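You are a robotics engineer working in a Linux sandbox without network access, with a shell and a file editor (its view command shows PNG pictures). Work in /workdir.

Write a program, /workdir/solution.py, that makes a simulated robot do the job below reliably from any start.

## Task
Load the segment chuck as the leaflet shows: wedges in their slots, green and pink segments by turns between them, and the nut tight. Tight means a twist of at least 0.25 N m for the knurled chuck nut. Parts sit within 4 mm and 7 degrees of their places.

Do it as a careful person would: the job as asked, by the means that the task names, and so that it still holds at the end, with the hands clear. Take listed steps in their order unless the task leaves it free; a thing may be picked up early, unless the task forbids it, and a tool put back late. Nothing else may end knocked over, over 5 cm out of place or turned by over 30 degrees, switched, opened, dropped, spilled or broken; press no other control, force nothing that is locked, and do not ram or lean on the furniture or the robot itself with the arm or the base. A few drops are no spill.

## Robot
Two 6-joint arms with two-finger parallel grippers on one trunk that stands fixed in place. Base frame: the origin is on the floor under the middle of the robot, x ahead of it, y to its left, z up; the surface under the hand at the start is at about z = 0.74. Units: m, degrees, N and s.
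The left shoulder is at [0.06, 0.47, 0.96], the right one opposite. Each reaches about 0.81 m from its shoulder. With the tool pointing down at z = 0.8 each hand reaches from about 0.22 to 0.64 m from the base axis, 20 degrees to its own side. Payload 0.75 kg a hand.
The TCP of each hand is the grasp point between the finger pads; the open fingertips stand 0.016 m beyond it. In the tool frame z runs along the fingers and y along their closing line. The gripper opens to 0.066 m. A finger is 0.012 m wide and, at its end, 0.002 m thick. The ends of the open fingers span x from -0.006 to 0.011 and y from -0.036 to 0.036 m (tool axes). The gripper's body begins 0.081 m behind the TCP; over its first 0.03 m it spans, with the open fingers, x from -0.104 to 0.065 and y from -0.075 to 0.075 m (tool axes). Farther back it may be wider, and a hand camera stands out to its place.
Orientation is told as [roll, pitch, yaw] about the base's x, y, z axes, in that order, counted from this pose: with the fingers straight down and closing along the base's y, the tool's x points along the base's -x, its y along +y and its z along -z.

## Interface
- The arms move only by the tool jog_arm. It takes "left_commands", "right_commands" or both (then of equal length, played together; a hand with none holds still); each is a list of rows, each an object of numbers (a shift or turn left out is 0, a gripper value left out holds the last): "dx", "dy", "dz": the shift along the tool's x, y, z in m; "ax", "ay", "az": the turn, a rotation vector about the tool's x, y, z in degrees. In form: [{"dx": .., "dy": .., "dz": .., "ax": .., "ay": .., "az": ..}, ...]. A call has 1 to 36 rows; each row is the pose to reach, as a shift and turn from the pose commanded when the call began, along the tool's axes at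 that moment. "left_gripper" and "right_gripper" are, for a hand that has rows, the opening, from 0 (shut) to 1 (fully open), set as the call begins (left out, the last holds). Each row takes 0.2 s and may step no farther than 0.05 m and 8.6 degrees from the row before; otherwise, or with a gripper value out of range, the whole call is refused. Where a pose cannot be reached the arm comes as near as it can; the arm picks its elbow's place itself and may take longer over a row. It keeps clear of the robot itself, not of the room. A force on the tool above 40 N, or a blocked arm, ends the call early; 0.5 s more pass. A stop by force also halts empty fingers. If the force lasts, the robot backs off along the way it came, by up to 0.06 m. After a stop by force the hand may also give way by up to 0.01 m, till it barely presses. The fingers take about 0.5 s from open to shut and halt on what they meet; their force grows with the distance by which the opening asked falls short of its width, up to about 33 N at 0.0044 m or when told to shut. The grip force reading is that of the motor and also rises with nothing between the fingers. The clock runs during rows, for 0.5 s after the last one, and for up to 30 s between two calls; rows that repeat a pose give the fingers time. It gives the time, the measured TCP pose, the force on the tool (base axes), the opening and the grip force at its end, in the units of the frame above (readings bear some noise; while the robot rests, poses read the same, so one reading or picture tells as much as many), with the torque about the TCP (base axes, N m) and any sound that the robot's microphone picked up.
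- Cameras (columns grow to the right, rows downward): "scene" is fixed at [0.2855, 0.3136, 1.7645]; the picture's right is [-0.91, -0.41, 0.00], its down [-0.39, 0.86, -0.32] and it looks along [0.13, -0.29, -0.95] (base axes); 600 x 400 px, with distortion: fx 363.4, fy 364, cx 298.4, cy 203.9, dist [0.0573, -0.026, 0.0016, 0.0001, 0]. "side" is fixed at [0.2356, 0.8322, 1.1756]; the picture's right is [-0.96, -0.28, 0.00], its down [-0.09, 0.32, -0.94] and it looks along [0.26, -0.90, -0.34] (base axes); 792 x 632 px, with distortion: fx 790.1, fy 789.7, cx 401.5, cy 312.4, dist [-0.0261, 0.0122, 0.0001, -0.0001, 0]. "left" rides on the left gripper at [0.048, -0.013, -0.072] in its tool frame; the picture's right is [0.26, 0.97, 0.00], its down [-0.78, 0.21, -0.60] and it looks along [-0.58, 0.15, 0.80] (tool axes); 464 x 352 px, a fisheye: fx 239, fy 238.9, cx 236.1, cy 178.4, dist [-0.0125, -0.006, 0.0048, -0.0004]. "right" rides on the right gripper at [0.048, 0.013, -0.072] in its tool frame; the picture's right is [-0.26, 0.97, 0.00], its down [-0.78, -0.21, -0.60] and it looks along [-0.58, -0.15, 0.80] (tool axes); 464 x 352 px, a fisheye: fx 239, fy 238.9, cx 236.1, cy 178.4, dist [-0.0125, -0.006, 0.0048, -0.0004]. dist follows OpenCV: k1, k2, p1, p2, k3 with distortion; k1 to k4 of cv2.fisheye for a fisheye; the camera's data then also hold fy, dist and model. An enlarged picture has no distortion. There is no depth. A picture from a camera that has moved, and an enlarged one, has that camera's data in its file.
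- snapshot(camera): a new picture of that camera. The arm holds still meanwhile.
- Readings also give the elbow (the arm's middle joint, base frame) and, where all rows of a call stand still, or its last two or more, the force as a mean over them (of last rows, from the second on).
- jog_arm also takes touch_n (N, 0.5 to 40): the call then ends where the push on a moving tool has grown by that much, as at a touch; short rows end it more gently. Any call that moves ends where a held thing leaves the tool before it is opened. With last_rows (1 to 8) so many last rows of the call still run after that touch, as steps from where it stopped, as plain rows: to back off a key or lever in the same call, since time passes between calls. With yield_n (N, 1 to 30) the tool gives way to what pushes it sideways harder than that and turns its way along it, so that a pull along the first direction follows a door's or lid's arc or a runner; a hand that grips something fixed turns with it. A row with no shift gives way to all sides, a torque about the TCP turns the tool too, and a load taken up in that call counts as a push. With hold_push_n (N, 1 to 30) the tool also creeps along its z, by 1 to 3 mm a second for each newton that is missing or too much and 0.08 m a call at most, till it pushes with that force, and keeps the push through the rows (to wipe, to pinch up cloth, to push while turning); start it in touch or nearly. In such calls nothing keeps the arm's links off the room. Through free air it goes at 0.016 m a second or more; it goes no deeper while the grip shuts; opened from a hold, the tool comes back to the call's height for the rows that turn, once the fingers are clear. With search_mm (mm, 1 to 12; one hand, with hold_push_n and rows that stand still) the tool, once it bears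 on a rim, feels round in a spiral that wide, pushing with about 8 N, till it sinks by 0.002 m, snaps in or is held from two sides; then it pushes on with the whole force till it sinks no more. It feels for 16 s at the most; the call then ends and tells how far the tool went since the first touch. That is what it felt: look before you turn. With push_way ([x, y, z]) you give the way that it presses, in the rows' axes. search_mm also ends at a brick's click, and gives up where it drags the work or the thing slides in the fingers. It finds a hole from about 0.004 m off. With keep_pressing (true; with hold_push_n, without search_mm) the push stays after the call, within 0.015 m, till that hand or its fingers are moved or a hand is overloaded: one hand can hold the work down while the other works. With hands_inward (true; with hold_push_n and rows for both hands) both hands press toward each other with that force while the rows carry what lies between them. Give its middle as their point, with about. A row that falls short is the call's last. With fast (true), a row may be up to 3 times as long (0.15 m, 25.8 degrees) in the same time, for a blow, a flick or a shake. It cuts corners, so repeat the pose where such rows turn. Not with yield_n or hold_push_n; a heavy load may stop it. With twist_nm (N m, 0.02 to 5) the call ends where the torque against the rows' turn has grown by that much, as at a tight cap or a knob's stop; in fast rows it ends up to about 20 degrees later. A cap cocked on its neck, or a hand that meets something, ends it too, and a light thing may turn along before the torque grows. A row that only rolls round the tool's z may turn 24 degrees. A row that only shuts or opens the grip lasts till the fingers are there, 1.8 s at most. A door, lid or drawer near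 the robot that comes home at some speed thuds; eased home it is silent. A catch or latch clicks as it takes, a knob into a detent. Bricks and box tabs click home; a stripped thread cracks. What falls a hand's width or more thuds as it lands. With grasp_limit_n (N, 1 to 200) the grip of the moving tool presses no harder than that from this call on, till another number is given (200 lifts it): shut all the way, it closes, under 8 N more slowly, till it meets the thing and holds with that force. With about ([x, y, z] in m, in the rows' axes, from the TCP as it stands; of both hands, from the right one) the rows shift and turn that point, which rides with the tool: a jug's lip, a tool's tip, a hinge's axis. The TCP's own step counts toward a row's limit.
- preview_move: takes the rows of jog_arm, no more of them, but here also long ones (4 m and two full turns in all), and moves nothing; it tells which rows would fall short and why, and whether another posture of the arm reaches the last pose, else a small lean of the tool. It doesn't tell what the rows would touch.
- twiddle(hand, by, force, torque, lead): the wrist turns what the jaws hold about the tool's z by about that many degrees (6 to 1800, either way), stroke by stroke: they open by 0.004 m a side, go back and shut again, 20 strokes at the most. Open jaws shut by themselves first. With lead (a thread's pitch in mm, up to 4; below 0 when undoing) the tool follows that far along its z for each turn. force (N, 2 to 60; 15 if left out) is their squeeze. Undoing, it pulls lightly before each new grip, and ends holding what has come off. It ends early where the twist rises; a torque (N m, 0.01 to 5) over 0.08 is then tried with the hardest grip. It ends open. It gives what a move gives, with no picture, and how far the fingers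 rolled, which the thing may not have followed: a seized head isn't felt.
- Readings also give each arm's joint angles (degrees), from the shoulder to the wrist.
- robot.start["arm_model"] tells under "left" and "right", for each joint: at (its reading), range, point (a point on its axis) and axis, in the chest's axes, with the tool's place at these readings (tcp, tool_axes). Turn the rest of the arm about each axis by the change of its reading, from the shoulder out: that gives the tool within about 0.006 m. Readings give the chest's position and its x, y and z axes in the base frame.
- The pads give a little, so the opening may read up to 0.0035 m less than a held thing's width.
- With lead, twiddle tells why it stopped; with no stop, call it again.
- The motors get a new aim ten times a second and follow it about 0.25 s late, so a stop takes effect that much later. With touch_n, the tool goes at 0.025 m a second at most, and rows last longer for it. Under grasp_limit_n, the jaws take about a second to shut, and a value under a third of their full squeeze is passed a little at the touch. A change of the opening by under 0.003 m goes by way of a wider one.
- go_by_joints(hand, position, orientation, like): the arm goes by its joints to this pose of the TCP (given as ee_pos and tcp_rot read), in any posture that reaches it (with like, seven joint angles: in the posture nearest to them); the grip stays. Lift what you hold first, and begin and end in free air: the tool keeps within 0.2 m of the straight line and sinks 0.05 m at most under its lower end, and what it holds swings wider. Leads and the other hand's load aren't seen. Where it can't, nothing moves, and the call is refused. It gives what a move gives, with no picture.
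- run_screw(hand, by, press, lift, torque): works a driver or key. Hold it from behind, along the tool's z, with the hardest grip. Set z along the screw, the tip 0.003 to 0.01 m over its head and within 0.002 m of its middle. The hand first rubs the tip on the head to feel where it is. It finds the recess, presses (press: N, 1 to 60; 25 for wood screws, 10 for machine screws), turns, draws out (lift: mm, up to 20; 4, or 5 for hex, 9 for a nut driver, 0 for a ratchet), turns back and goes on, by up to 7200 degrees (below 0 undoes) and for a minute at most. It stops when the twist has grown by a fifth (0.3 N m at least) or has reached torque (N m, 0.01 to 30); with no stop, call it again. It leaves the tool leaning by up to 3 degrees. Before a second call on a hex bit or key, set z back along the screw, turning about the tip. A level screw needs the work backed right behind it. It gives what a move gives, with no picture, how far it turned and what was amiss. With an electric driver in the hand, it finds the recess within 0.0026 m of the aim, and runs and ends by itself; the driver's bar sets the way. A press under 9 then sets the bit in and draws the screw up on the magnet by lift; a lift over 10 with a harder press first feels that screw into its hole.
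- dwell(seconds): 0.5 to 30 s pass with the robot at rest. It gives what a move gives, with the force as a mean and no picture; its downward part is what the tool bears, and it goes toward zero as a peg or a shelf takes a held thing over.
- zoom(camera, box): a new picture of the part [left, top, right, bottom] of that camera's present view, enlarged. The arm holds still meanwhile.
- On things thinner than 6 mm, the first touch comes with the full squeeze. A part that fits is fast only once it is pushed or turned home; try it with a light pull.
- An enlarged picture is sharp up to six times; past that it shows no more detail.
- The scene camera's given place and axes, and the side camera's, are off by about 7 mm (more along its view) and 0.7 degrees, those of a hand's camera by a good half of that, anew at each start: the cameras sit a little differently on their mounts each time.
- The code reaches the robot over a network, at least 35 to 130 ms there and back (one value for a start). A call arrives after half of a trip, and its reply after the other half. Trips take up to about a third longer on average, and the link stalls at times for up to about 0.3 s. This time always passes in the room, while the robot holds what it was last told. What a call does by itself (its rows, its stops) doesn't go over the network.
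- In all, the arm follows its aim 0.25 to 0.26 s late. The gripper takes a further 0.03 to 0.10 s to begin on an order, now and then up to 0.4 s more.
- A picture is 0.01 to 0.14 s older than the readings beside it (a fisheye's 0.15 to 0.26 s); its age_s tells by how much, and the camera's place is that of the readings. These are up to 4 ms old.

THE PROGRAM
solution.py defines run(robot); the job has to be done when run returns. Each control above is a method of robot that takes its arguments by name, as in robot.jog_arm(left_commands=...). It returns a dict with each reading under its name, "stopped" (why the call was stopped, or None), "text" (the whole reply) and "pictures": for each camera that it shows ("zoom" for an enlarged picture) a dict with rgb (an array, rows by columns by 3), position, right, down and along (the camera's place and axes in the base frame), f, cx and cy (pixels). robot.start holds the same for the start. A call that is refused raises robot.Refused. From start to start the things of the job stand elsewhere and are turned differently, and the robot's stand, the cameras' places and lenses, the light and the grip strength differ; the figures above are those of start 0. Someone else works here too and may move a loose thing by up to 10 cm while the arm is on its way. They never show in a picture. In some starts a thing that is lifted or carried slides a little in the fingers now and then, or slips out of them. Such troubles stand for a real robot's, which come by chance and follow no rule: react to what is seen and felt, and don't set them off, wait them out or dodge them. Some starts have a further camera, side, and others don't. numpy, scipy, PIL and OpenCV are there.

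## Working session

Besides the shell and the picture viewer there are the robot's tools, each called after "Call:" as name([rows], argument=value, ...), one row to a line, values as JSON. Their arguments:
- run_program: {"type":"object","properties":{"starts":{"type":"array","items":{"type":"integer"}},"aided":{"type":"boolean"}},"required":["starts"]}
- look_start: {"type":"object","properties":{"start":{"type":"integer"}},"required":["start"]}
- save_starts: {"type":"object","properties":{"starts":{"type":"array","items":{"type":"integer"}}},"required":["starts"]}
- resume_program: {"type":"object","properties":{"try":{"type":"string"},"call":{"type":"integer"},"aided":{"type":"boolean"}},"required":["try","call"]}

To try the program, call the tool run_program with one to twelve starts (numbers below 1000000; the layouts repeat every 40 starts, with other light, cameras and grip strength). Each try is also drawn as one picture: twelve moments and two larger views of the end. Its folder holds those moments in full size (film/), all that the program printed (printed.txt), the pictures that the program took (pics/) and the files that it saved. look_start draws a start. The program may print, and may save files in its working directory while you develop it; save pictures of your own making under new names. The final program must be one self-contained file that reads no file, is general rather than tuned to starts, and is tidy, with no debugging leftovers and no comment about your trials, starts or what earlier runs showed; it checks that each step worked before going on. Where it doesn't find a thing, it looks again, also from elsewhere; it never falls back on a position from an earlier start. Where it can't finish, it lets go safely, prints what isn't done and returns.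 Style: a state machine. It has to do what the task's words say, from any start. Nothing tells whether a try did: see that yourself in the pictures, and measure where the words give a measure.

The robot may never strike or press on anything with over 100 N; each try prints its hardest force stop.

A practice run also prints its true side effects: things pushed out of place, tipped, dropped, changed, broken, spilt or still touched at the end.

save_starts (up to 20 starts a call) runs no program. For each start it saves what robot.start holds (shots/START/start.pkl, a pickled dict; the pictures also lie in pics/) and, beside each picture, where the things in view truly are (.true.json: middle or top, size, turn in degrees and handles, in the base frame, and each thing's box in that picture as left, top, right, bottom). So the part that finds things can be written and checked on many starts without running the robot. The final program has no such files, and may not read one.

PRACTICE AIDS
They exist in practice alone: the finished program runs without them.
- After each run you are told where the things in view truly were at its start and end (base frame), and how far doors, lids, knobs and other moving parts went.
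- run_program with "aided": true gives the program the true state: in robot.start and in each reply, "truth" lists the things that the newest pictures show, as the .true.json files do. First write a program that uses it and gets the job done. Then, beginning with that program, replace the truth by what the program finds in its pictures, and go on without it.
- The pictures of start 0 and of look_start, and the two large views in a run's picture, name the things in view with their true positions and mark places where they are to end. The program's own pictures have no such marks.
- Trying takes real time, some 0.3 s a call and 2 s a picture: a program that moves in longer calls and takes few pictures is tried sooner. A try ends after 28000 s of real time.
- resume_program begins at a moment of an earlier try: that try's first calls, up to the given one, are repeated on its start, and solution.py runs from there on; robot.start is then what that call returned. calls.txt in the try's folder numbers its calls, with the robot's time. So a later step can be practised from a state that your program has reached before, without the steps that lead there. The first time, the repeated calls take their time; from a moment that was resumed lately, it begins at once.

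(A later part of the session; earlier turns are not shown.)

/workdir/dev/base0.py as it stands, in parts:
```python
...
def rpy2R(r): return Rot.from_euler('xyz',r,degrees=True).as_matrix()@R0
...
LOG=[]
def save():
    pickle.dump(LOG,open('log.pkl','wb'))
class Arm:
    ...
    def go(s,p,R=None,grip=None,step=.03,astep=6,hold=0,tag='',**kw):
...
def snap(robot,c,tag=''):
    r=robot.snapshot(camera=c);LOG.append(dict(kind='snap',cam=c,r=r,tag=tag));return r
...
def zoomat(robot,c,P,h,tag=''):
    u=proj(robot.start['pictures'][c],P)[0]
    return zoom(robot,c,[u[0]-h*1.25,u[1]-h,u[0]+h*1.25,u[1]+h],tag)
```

```bash
cd /workdir; d=$(ls -d runs/* | tail -1); ls $d $d/pics; cat $d/printed.txt | cut -c1-900
```

```text
runs/004_start17:
calls.txt
film
film.png
log.pkl
pics
printed.txt
solution.py

runs/004_start17/pics:
000_left.json
000_left.png
000_right.json
000_right.png
000_scene.json
000_scene.png
000_side.json
000_side.png
003_scene.json
003_scene.png
004_zoom.json
004_zoom.png
005_zoom.json
005_zoom.png
009_right.json
009_right.png
010_zoom.json
010_zoom.png
011_zoom.json
011_zoom.png
014_right.json
014_right.png
015_zoom.json
015_zoom.png
016_zoom.json
016_zoom.png
018_right.json
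018_right.png
019_zoom.json
019_zoom.png
022_right.json
022_right.png
023_zoom.json
023_zoom.png
026_right.json
026_right.png
027_zoom.json
027_zoom.png
030_right.json
030_right.png
031_zoom.json
031_zoom.png
034_right.json
034_right.png
036_right.json
036_right.png
045_side.json
045_side.png
/workdir/runs/004_start17 ['.link', 'solution.py', 'printed.txt', 'pics'] True
['stopped', 'text', 't', 'left_ee_pos', 'left_tcp_rot', 'left_force', 'left_moment', 'left_finger_gap', 'left_grip_force', 'left_joint angles', 'left_elbow', 'right_ee_pos', 'right_tcp_rot', 'right_force', 'right_moment', 'right_finger_gap', 'right_grip_force', 'right_joint angles', 'right_elbow', 'chest position', 'chest axes', 'pictures', 'arm_model']
 left t 3.2 cmd [0.3 0.4 1. ] err mm [ 0.2 -0.5 -1.1] deg [-0.7 -0.1  0.1] F [2.4, -0.9, 0.1] gap 0.0657 0.1 None []
t: 3.2
left_ee_pos: [0.3002, 0.3995, 0.9989]
left_tcp_rot: [-0.7, -0.1, 0.1]
left_force: [2.4, -0.9, 0.1]
left_moment: [-0.02, -0.05, 0.02]
left_finger_gap: 0.0657
left_grip_force: 0.1
left_joint angles: [15.9, -19.4, 0.0, 121.7, 0.6, 77.5, 15.7]
left_elbow: [0.0194, 0.4816, 1.2629]
right_ee_pos: [0.3768, -0.2722, 1.0346]
right_tcp_rot: [-0.6, 1.0, 0.2]
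right_force: [0.2, -0.8, -0.3]
right_moment: [-0.02, -0.01, 0.0]
right_finger_gap: 0.0659
right_grip_force: 0.1
right_joint angles: [32.0, 3.6, 0.0, 90.5, 0.0, 87.1, 31.7]
right_elbow: [0.1254, -0.4285, 1.2542]
left joints allow a turn about the tool's z of: [190.0, -160.0]
chest position: [-0.0001, -0.0, 0.96]
chest axes: [[1.0, 0.0, 0.0], [0.0, 1.0, 0.0], [0.0, 0.0, 1.0]]
['stopped', 'text', 't', 'left_ee_pos', 'left_tcp_rot', 'left_force', 'left_moment', 'left_finger_gap', 'left_grip_force', 'left_joint angles', 'left_elbow', 'right_ee_pos', 'right_tcp_rot', 'right_force', 'right_moment', 'right_finger_gap', 'right_grip_force', 'right_joint angles', 'right_elbow', "left joints allow a turn about the tool's z of", 'chest position', 'chest axes', 'pictures']
 right t 5.0 cmd [ 0.3 -0.4  1. ] err mm [1.3 2.1 1.2] deg [-0.  -0.1  0. ] F [1.8, 0.0, 1.7] gap 0.0659 0.0 None []
taken ['stopped', 'text', 'taken', 'pictures']
right hand would fall short: row 1 (row 1: joint 2 at its end (1 is at the shoulder); short by 0.104 m and 0.0 degrees; no clear posture reaches the last pose from here)
{'stopped': None, 'text': 'every row is in reach', 'every row is in reach': '', 'pictures': {}}
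 right t 8.6 cmd [ 0.327 -0.099  0.91 ] err mm [ 0.8 -3.2 -0.5] deg [-0.5 -0.2  0.1] F [-2.3, -3.8, 0.6] gap 0.0659 0.0 None []
 right t 11.8 cmd [ 0.347  -0.1336  0.91  ] err mm [-0.9  0.8 -5.8] deg [-0.7  0.  -0.4] F [3.2, 3.3, -0.8] gap 0.0659 0.2 None []
 right t 15.3 cmd [ 0.387  -0.1336  0.91  ] err mm [-2.6 -0.8  1.1] deg [-0.2 -0.3 -0.2] F [-2.8, -2.6, 0.1] gap 0.0659 0.0 None []
 right t 22.5 cmd [ 0.347  -0.0644  0.91  ] err mm [ 2.1 -2.6  0. ] deg [-0.4 -0.1  0.2] F [-1.5, -2.0, -0.5] gap 0.0659 0.0 None []
 right t 25.2 cmd [ 0.367 -0.099  0.91 ] err mm [-0.9  1.9 -8.5] deg [-1.1  0.4 -0.5] F [3.6, 3.8, -0.4] gap 0.0659 0.0 None []
 right t 26.8 cmd [ 0.367 -0.099  0.91 ] err mm [-0.8  1.6 -8.4] deg [-1.2  0.3 -0.1] F [3.3, 2.3, -1.1] gap 0.033 0.0 None []
 right t 28.6 cmd [ 0.367 -0.099  0.91 ] err mm [-0.5  1.  -8. ] deg [-1.1  0.5 -0.1] F [1.2, 2.5, -1.8] gap 0.0001 25.8 None []
 right t 29.8 cmd [ 0.367 -0.099  0.86 ] err mm [0.8 2.5 5.4] deg [ 0.2 -0.7  0. ] F [0.0, 0.4, 0.2] gap 0.0657 0.0 None []
 right t 30.9 cmd [ 0.3662 -0.1015  0.8546] err mm [0.1 2.8 3.9] deg [ 0.2 -0.6  0. ] F [0.3, 1.5, 0.1] gap 0.0657 0.0 None []
 right t 33.2 cmd [ 0.3662 -0.1015  0.8046] err mm [1.5 2.9 3.9] deg [ 0.2 -0.7 -0.1] F [0.1, 0.2, 0.8] gap 0.0657 0.0 None []
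 right t 35.3 cmd [ 0.3662 -0.1015  0.8046] err mm [1.  6.3 3.7] deg [ 0.8 -0.7  0. ] F [-0.3, 1.0, -0.3] gap 0.0112 33.2 None []
 right t 37.4 cmd [ 0.3662 -0.1165  0.8046] err mm [ 0.6 20.8  3.9] deg [ 2.1 -1.7  0.6] F [11.5, 20.1, -0.1] gap 0.0112 33.0 None []
 right t 39.5 cmd [ 0.3662 -0.1315  0.8046] err mm [-4.8 23.9  4. ] deg [ 2.  -1.4  1.4] F [7.4, 20.2, -0.7] gap 0.0112 33.7 None []
 right t 41.7 cmd [ 0.3662 -0.1465  0.8046] err mm [-8.3 28.5  4. ] deg [ 2.3 -1.6  2. ] F [7.0, 22.6, 0.4] gap 0.0112 33.1 None []
 right t 43.9 cmd [ 0.3662 -0.1615  0.8046] err mm [-11.1  31.5   4.1] deg [ 2.3 -1.4  2.4] F [5.3, 21.8, 0.3] gap 0.0112 33.0 None []
 right t 46.2 cmd [ 0.3662 -0.1765  0.8046] err mm [-12.6  31.7   4.2] deg [ 2.2 -1.2  2.5] F [4.0, 20.5, -0.2] gap 0.0112 32.3 None []
t: 46.2
left_ee_pos: [0.2977, 0.4001, 0.9983]
left_tcp_rot: [-0.9, 0.0, 0.1]
left_force: [1.1, -0.3, 0.1]
left_mean force: [0.6, -0.48, 0.04]
left_moment: [-0.01, 0.0, 0.02]
left_finger_gap: 0.0657
left_grip_force: 0.1
left_joint angles: [15.6, -19.9, 0.0, 122.3, 0.9, 77.4, 15.5]
left_elbow: [0.0145, 0.483, 1.2591]
right_ee_pos: [0.3536, -0.1448, 0.8088]
right_tcp_rot: [2.2, -1.2, 2.5]
right_force: [4.0, 20.5, -0.2]
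right_mean force: [3.07, 20.51, 0.13]
right_moment: [-0.32, 0.03, -0.05]
right_finger_gap: 0.0112
right_grip_force: 32.3
right_joint angles: [47.6, 28.5, 0.0, 100.1, 1.0, 49.1, 44.3]
right_elbow: [0.1913, -0.3251, 1.1946]
right joints allow a turn about the tool's z of: [130.0, -220.0]
chest position: [-0.0001, 0.0004, 0.96]
chest axes: [[1.0, 0.0, 0.0], [0.0, 1.0, -0.0004], [0.0, 0.0004, 1.0]]
 right t 48.1 cmd [ 0.3662 -0.1765  0.8046] err mm [-12.7  32.5   4.2] deg [ 2.3 -1.1  2.5] F [-0.4, -1.3, -0.2] gap 0.0657 0.0 None []
 right t 49.5 cmd [ 0.3662 -0.1765  0.9046] err mm [-5.2 -6.  -9.6] deg [ 1.6 -0.3  2.2] F [-0.1, 0.6, -1.2] gap 0.0657 0.1 None []
```

```bash
cd /workdir; cat > dev/mont.py <<'E'
import sys,numpy as np
from PIL import Image
def mont(files,cols,out,scale=1):
    ims=[f if isinstance(f,Image.Image) else (Image.fromarray(f) if isinstance(f,np.ndarray) else Image.open(f).convert('RGB')) for f in files]
    w=max(i.width for i in ims);h=max(i.height for i in ims);rows=-(-len(ims)//cols)
    M=Image.new('RGB',(w*cols,h*rows))
    for k,i in enumerate(ims): M.paste(i,(k%cols*w,k//cols*h))
    if scale!=1: M=M.resize((int(M.width*scale),int(M.height*scale)),Image.LANCZOS)
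    M.save(out)
if __name__=='__main__':
    mont(sys.argv[3:],int(sys.argv[1]),'/workdir/tmp/m.png',float(sys.argv[2]))
E
cd runs/004_start17/pics; python3 /workdir/dev/mont.py 3 1 009_right.png 014_right.png 018_right.png 026_right.png 030_right.png 034_right.png 010_zoom.png 015_zoom.png 036_right.png; cp /workdir/tmp/m.png /workdir/tmp/m1.png;  python3 /workdir/dev/mont.py 2 0.9 011_zoom.png 016_zoom.png 031_zoom.png 005_zoom.png
```

```text
(no output)
```

View /workdir/tmp/m1.png

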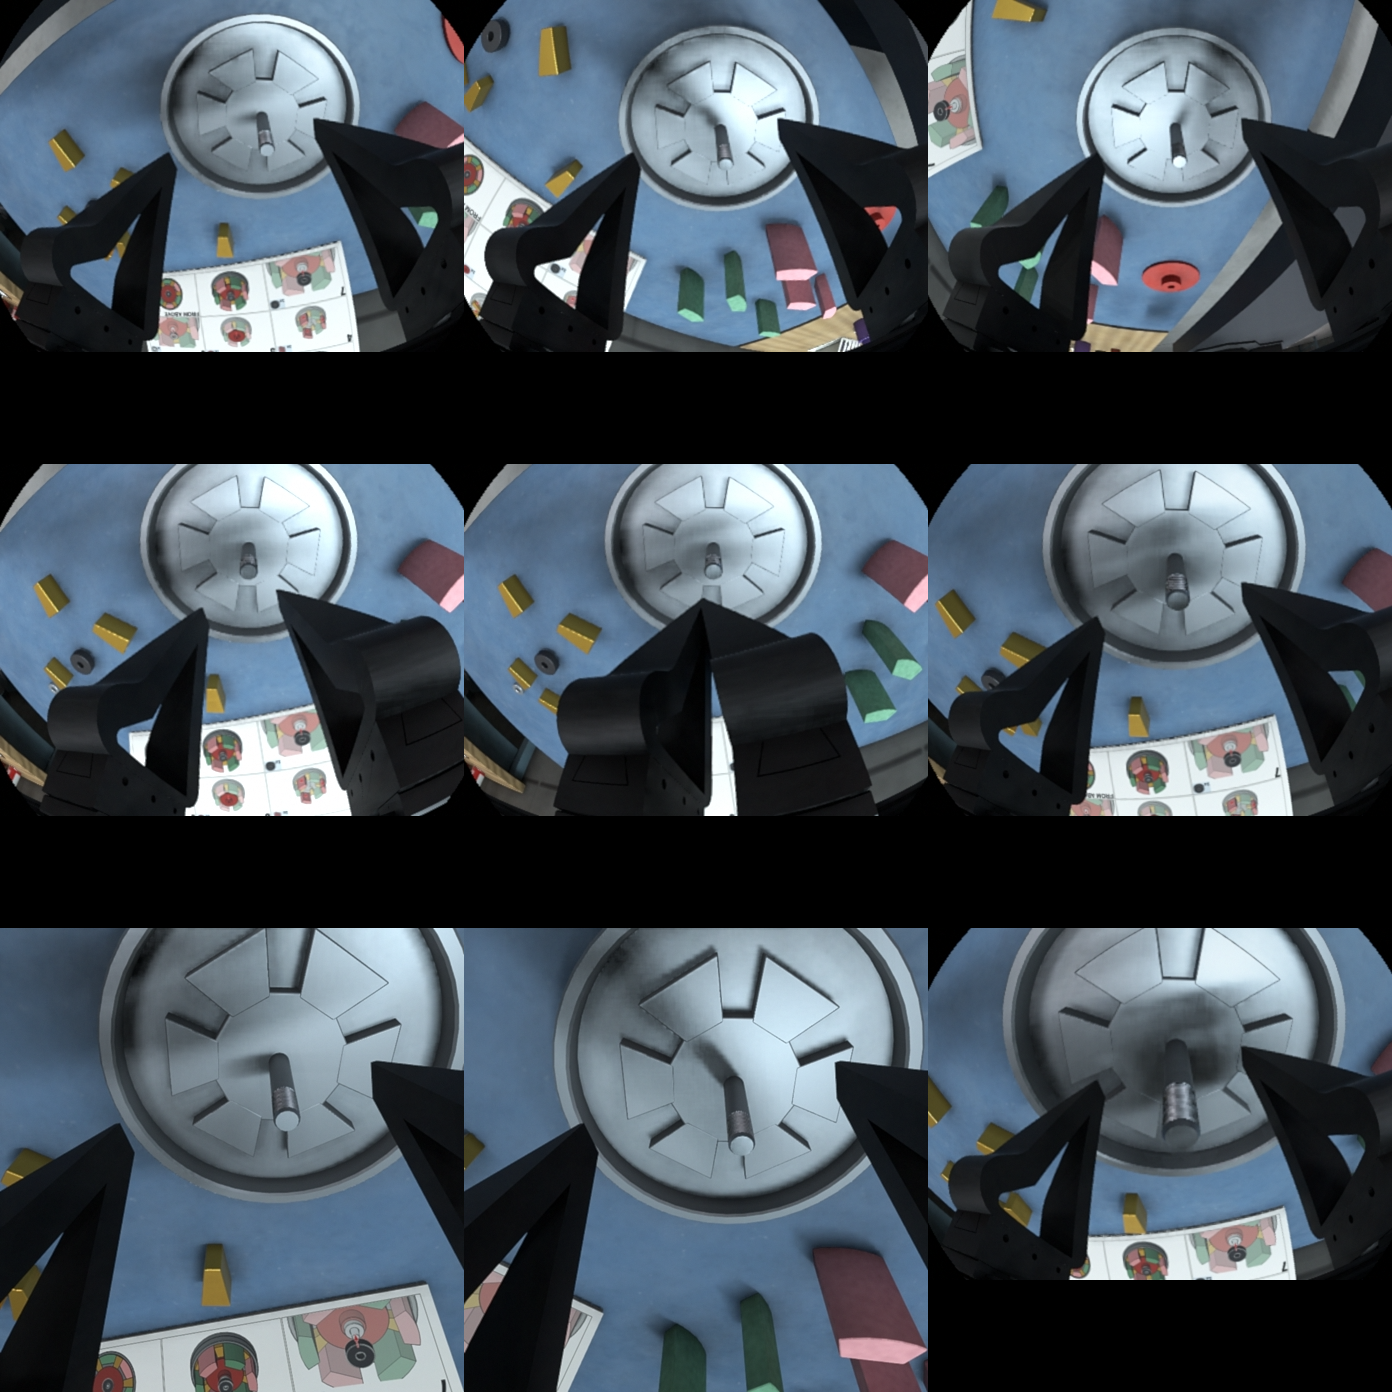

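View /workdir/tmp/m.png

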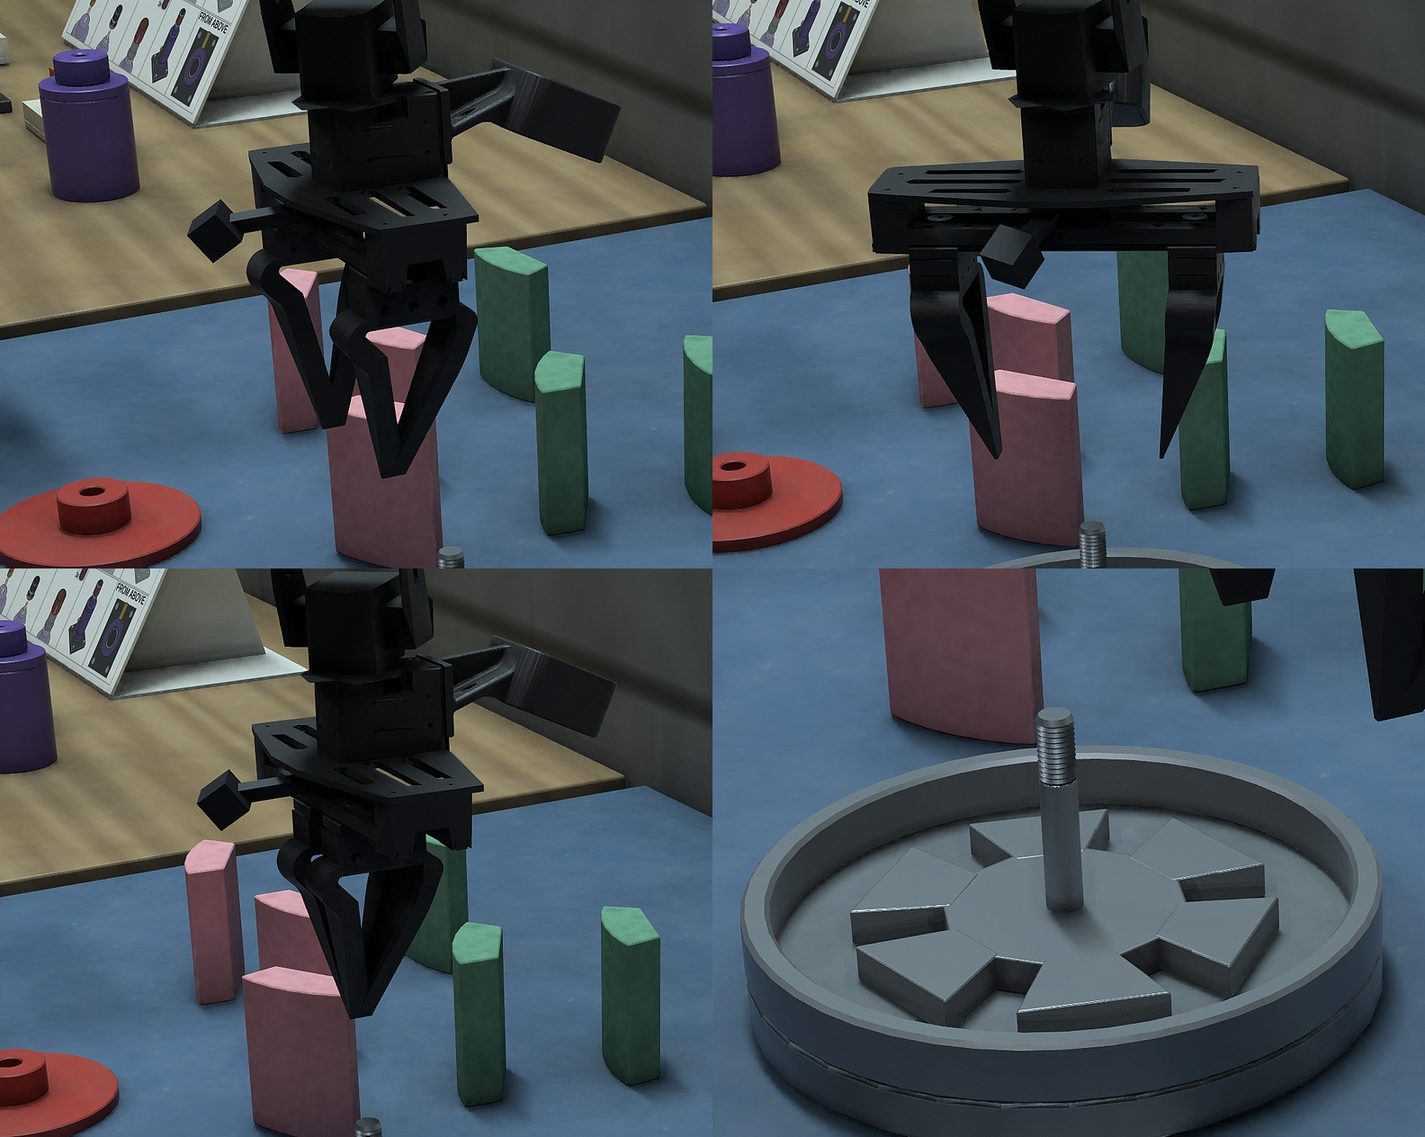

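```bash
cd /workdir
cat > dev/e2.py <<'E'
def run(robot):
    try: main(robot)
    finally: save()
def main(robot):
    T=robot.start['truth']
    if isinstance(T,dict): T=T['things']
    LOG.append(dict(kind='start',r=robot.start))
    t0=time.time()
    L=Arm(robot,'left');R=Arm(robot,'right')
    def shots(c):
        pic=robot.start['pictures'][c];seen={}
        for t in T:
            seen[t['name']]=seen.get(t['name'],0)+1
            if seen[t['name']]>2: continue
            P=np.array(t['centre']);d=np.linalg.norm(P-pic['position'])
            h=max(pic['rgb'].shape[0]/12,pic['f']*max(t['size'])*.55/d)
            try: zoomat(robot,c,P,h,t)
            except robot.Refused as e: print(e)
    shots('side');print(time.time()-t0)
    L.go([.15,.7,1.05],rpy2R([0,0,0]));R.go([.15,-.7,1.05],rpy2R([0,0,0]));print(time.time()-t0)
    snap(robot,'scene')
    shots('scene');print(time.time()-t0)
E
cat dev/base0.py dev/e2.py > solution.py
```

```text
(no output)
```

Call:
run_program(starts=[1,10], aided=true)

```text
start 1: the program ran to its end; ended at 12 s after 23 calls; force stops 0; side effects: none; picture: runs/005_start1/film.png
truly, at the start (base frame, m): chuck body middle [0.411, 0.049, 0.787], turned -140.0 degrees; brass wedge middle [0.537, -0.132, 0.755], turned -158.0 degrees; coarse grinding segment middle [0.527, 0.222, 0.782], turned -90.0 degrees; brass wedge middle [0.522, -0.194, 0.755], turned 5.0 degrees; fine grinding segment middle [0.395, 0.255, 0.782], turned -167.0 degrees; brass wedge middle [0.595, -0.293, 0.755], turned -13.0 degrees; coarse grinding segment middle [0.529, 0.29, 0.782], turned 180.0 degrees; brass wedge middle [0.411, -0.134, 0.755], turned -1.0 degrees; fine grinding segment middle [0.293, 0.243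, 0.782], turned 167.0 degrees; brass wedge middle [0.373, -0.208, 0.755], turned -68.0 degrees; coarse grinding segment middle [0.522, 0.392, 0.782], turned -153.0 degrees; brass wedge middle [0.467, -0.29, 0.755], turned -148.0 degrees; fine grinding segment middle [0.423, 0.382, 0.782], turned -167.0 degrees; clamp plate middle [0.299, 0.425, 0.753], turned -27.0 degrees; thrust collar middle [0.469, -0.385, 0.744], turned -14.0 degrees; knurled chuck nut middle [0.271, -0.228, 0.749], turned 66.0 degrees
truly, at the end (base frame, m): chuck body middle [0.411, 0.049, 0.787], turned -140.0 degrees; brass wedge middle [0.537, -0.132, 0.755], turned -158.0 degrees; coarse grinding segment middle [0.527, 0.222, 0.782], turned -90.0 degrees; brass wedge middle [0.522, -0.194, 0.755], turned 5.0 degrees; fine grinding segment middle [0.395, 0.255, 0.782], turned -167.0 degrees; brass wedge middle [0.595, -0.293, 0.755], turned -13.0 degrees; coarse grinding segment middle [0.529, 0.29, 0.782], turned 180.0 degrees; brass wedge middle [0.411, -0.134, 0.755], turned -1.0 degrees; fine grinding segment middle [0.293, 0.243, 0.782], turned 167.0 degrees; brass wedge middle [0.373, -0.208, 0.755], turned -68.0 degrees; coarse grinding segment middle [0.522, 0.392, 0.782], turned -153.0 degrees; brass wedge middle [0.467, -0.29, 0.755], turned -148.0 degrees; fine grinding segment middle [0.423, 0.382, 0.782], turned -167.0 degrees; clamp plate middle [0.299, 0.425, 0.753], turned -27.0 degrees; thrust collar middle [0.469, -0.385, 0.744], turned -14.0 degrees; knurled chuck nut middle [0.271, -0.228, 0.749], turned 66.0 degrees
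11.967132568359375
 left t 5.8 cmd [0.15 0.7  1.05] err mm [-0.6 -5.7 -8.4] deg [-2.  -0.2 -0.1] F [-1.6, -1.8, -1.5] gap 0.0662 0.1 None []
 right t 10.6 cmd [ 0.15 -0.7   1.05] err mm [ -1.    4.4 -10.7] deg [ 2.1 -0.1 -0.1] F [-0.7, 3.0, -1.9] gap 0.0662 0.0 None []
18.75714349746704
25.903799772262573

start 10: the program ran to its end; ended at 11 s after 23 calls; force stops 0; side effects: none; picture: runs/005_start10/film.png
truly, at the start (base frame, m): chuck body middle [0.516, -0.074, 0.787], turned 88.0 degrees; brass wedge middle [0.638, -0.224, 0.755], turned -29.0 degrees; coarse grinding segment middle [0.632, 0.09, 0.782], turned -174.0 degrees; brass wedge middle [0.623, -0.297, 0.755], turned 11.0 degrees; fine grinding segment middle [0.509, 0.129, 0.782], turned 27.0 degrees; brass wedge middle [0.723, -0.355, 0.755], turned -5.0 degrees; coarse grinding segment middle [0.642, 0.241, 0.782], turned -177.0 degrees; brass wedge middle [0.438, -0.237, 0.755], turned 5.0 degrees; fine grinding segment middle [0.415, 0.252, 0.782], turned -175.0 degrees; brass wedge middle [0.565, -0.235, 0.755], turned -22.0 degrees; coarse grinding segment middle [0.747, 0.209, 0.782], turned 165.0 degrees; brass wedge middle [0.623, -0.376, 0.755], turned -28.0 degrees; fine grinding segment middle [0.475, 0.365, 0.782], turned -154.0 degrees; clamp plate middle [0.368, 0.133, 0.753], turned 73.0 degrees; thrust collar middle [0.362, -0.063, 0.744], turned 143.0 degrees; knurled chuck nut middle [0.446, -0.319, 0.749], turned 83.0 degrees
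truly, at the end (base frame, m): chuck body middle [0.516, -0.074, 0.787], turned 88.0 degrees; brass wedge middle [0.638, -0.224, 0.755], turned -29.0 degrees; coarse grinding segment middle [0.632, 0.09, 0.782], turned -174.0 degrees; brass wedge middle [0.623, -0.297, 0.755], turned 11.0 degrees; fine grinding segment middle [0.509, 0.129, 0.782], turned 27.0 degrees; brass wedge middle [0.723, -0.355, 0.755], turned -5.0 degrees; coarse grinding segment middle [0.642, 0.241, 0.782], turned -177.0 degrees; brass wedge middle [0.438, -0.237, 0.755], turned 5.0 degrees; fine grinding segment middle [0.415, 0.252, 0.782], turned -175.0 degrees; brass wedge middle [0.565, -0.235, 0.755], turned -22.0 degrees; coarse grinding segment middle [0.747, 0.209, 0.782], turned 165.0 degrees; brass wedge middle [0.623, -0.376, 0.755], turned -28.0 degrees; fine grinding segment middle [0.475, 0.365, 0.782], turned -154.0 degrees; clamp plate middle [0.368, 0.133, 0.753], turned 73.0 degrees; thrust collar middle [0.362, -0.063, 0.744], turned 143.0 degrees; knurled chuck nut middle [0.446, -0.319, 0.749], turned 83.0 degrees
11.56909704208374
 left t 5.9 cmd [0.15 0.7  1.05] err mm [  0.2  -5.3 -11. ] deg [-2.2 -0.2  0.3] F [-1.2, -1.8, -1.7] gap 0.0659 0.1 None []
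 right t 10.3 cmd [ 0.15 -0.7   1.05] err mm [-1.2  2.8 -8.7] deg [ 2.  -0.2  0. ] F [0.2, 3.0, -1.9] gap 0.0659 0.1 None []
18.340168952941895
25.277408123016357
```

```bash
cd /workdir; for d in $(ls -d runs/* | tail -2); do ls -la --time-style=full-iso $d | head -8;  cat $d/printed.txt | cut -c1-200; done
```

```text
total 26492
drwxr-xr-x 4 agent agent     4096 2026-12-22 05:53:00.048392412 +0000 .
drwxr-xr-x 6 agent agent     4096 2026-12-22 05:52:27.168391025 +0000 ..
-rw-r--r-- 1 agent agent      335 1970-01-01 00:00:00.000000000 +0000 calls.txt
drwxr-xr-x 2 agent agent     4096 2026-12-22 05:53:00.040392412 +0000 film
-rw-r--r-- 1 agent agent   950374 1970-01-01 00:00:00.000000000 +0000 film.png
-rw-r--r-- 1 agent agent 26143672 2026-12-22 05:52:53.028392116 +0000 log.pkl
drwxr-xr-x 2 agent agent     4096 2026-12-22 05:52:52.968092525 +0000 pics
11.967132568359375
 left t 5.8 cmd [0.15 0.7  1.05] err mm [-0.6 -5.7 -8.4] deg [-2.  -0.2 -0.1] F [-1.6, -1.8, -1.5] gap 0.0662 0.1 None []
 right t 10.6 cmd [ 0.15 -0.7   1.05] err mm [ -1.    4.4 -10.7] deg [ 2.1 -0.1 -0.1] F [-0.7, 3.0, -1.9] gap 0.0662 0.0 None []
18.75714349746704
25.903799772262573
total 26516
drwxr-xr-x 4 agent agent     4096 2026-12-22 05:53:00.156392417 +0000 .
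drwxr-xr-x 6 agent agent     4096 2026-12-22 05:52:27.168391025 +0000 ..
-rw-r--r-- 1 agent agent      335 1970-01-01 00:00:00.000000000 +0000 calls.txt
drwxr-xr-x 2 agent agent     4096 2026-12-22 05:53:00.148392416 +0000 film
-rw-r--r-- 1 agent agent   978503 1970-01-01 00:00:00.000000000 +0000 film.png
-rw-r--r-- 1 agent agent 26143661 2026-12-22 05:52:53.316392128 +0000 log.pkl
drwxr-xr-x 2 agent agent     4096 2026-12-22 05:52:53.296589620 +0000 pics
11.56909704208374
 left t 5.9 cmd [0.15 0.7  1.05] err mm [  0.2  -5.3 -11. ] deg [-2.2 -0.2  0.3] F [-1.2, -1.8, -1.7] gap 0.0659 0.1 None []
 right t 10.3 cmd [ 0.15 -0.7   1.05] err mm [-1.2  2.8 -8.7] deg [ 2.  -0.2  0. ] F [0.2, 3.0, -1.9] gap 0.0659 0.1 None []
18.340168952941895
25.277408123016357
```

```bash
cd /workdir; df -h . | tail -1; python3 - <<'E'
import pickle,sys
sys.path.insert(0,'dev');from mont import mont
A=pickle.load(open('runs/005_start1/log.pkl','rb'));B=pickle.load(open('runs/005_start10/log.pkl','rb'))
def get(L,c,names): 
    out=[]
    for n in names:
        out+= [e['r']['pictures']['zoom']['rgb'] for e in L if e['kind']=='zoom' and e['cam']==c and n in e['tag']['name']][:1]
    return out
mont(get(A,'side',['nut','collar'])+get(B,'side',['plate','fine']),2,'tmp/m1.png',.9)
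mont(get(A,'scene',['body','wedge','coarse','fine','plate','nut']),3,'tmp/m.png',.9)
E
```

```text
/dev/vda        252G  1.7G   80G   3% /
```

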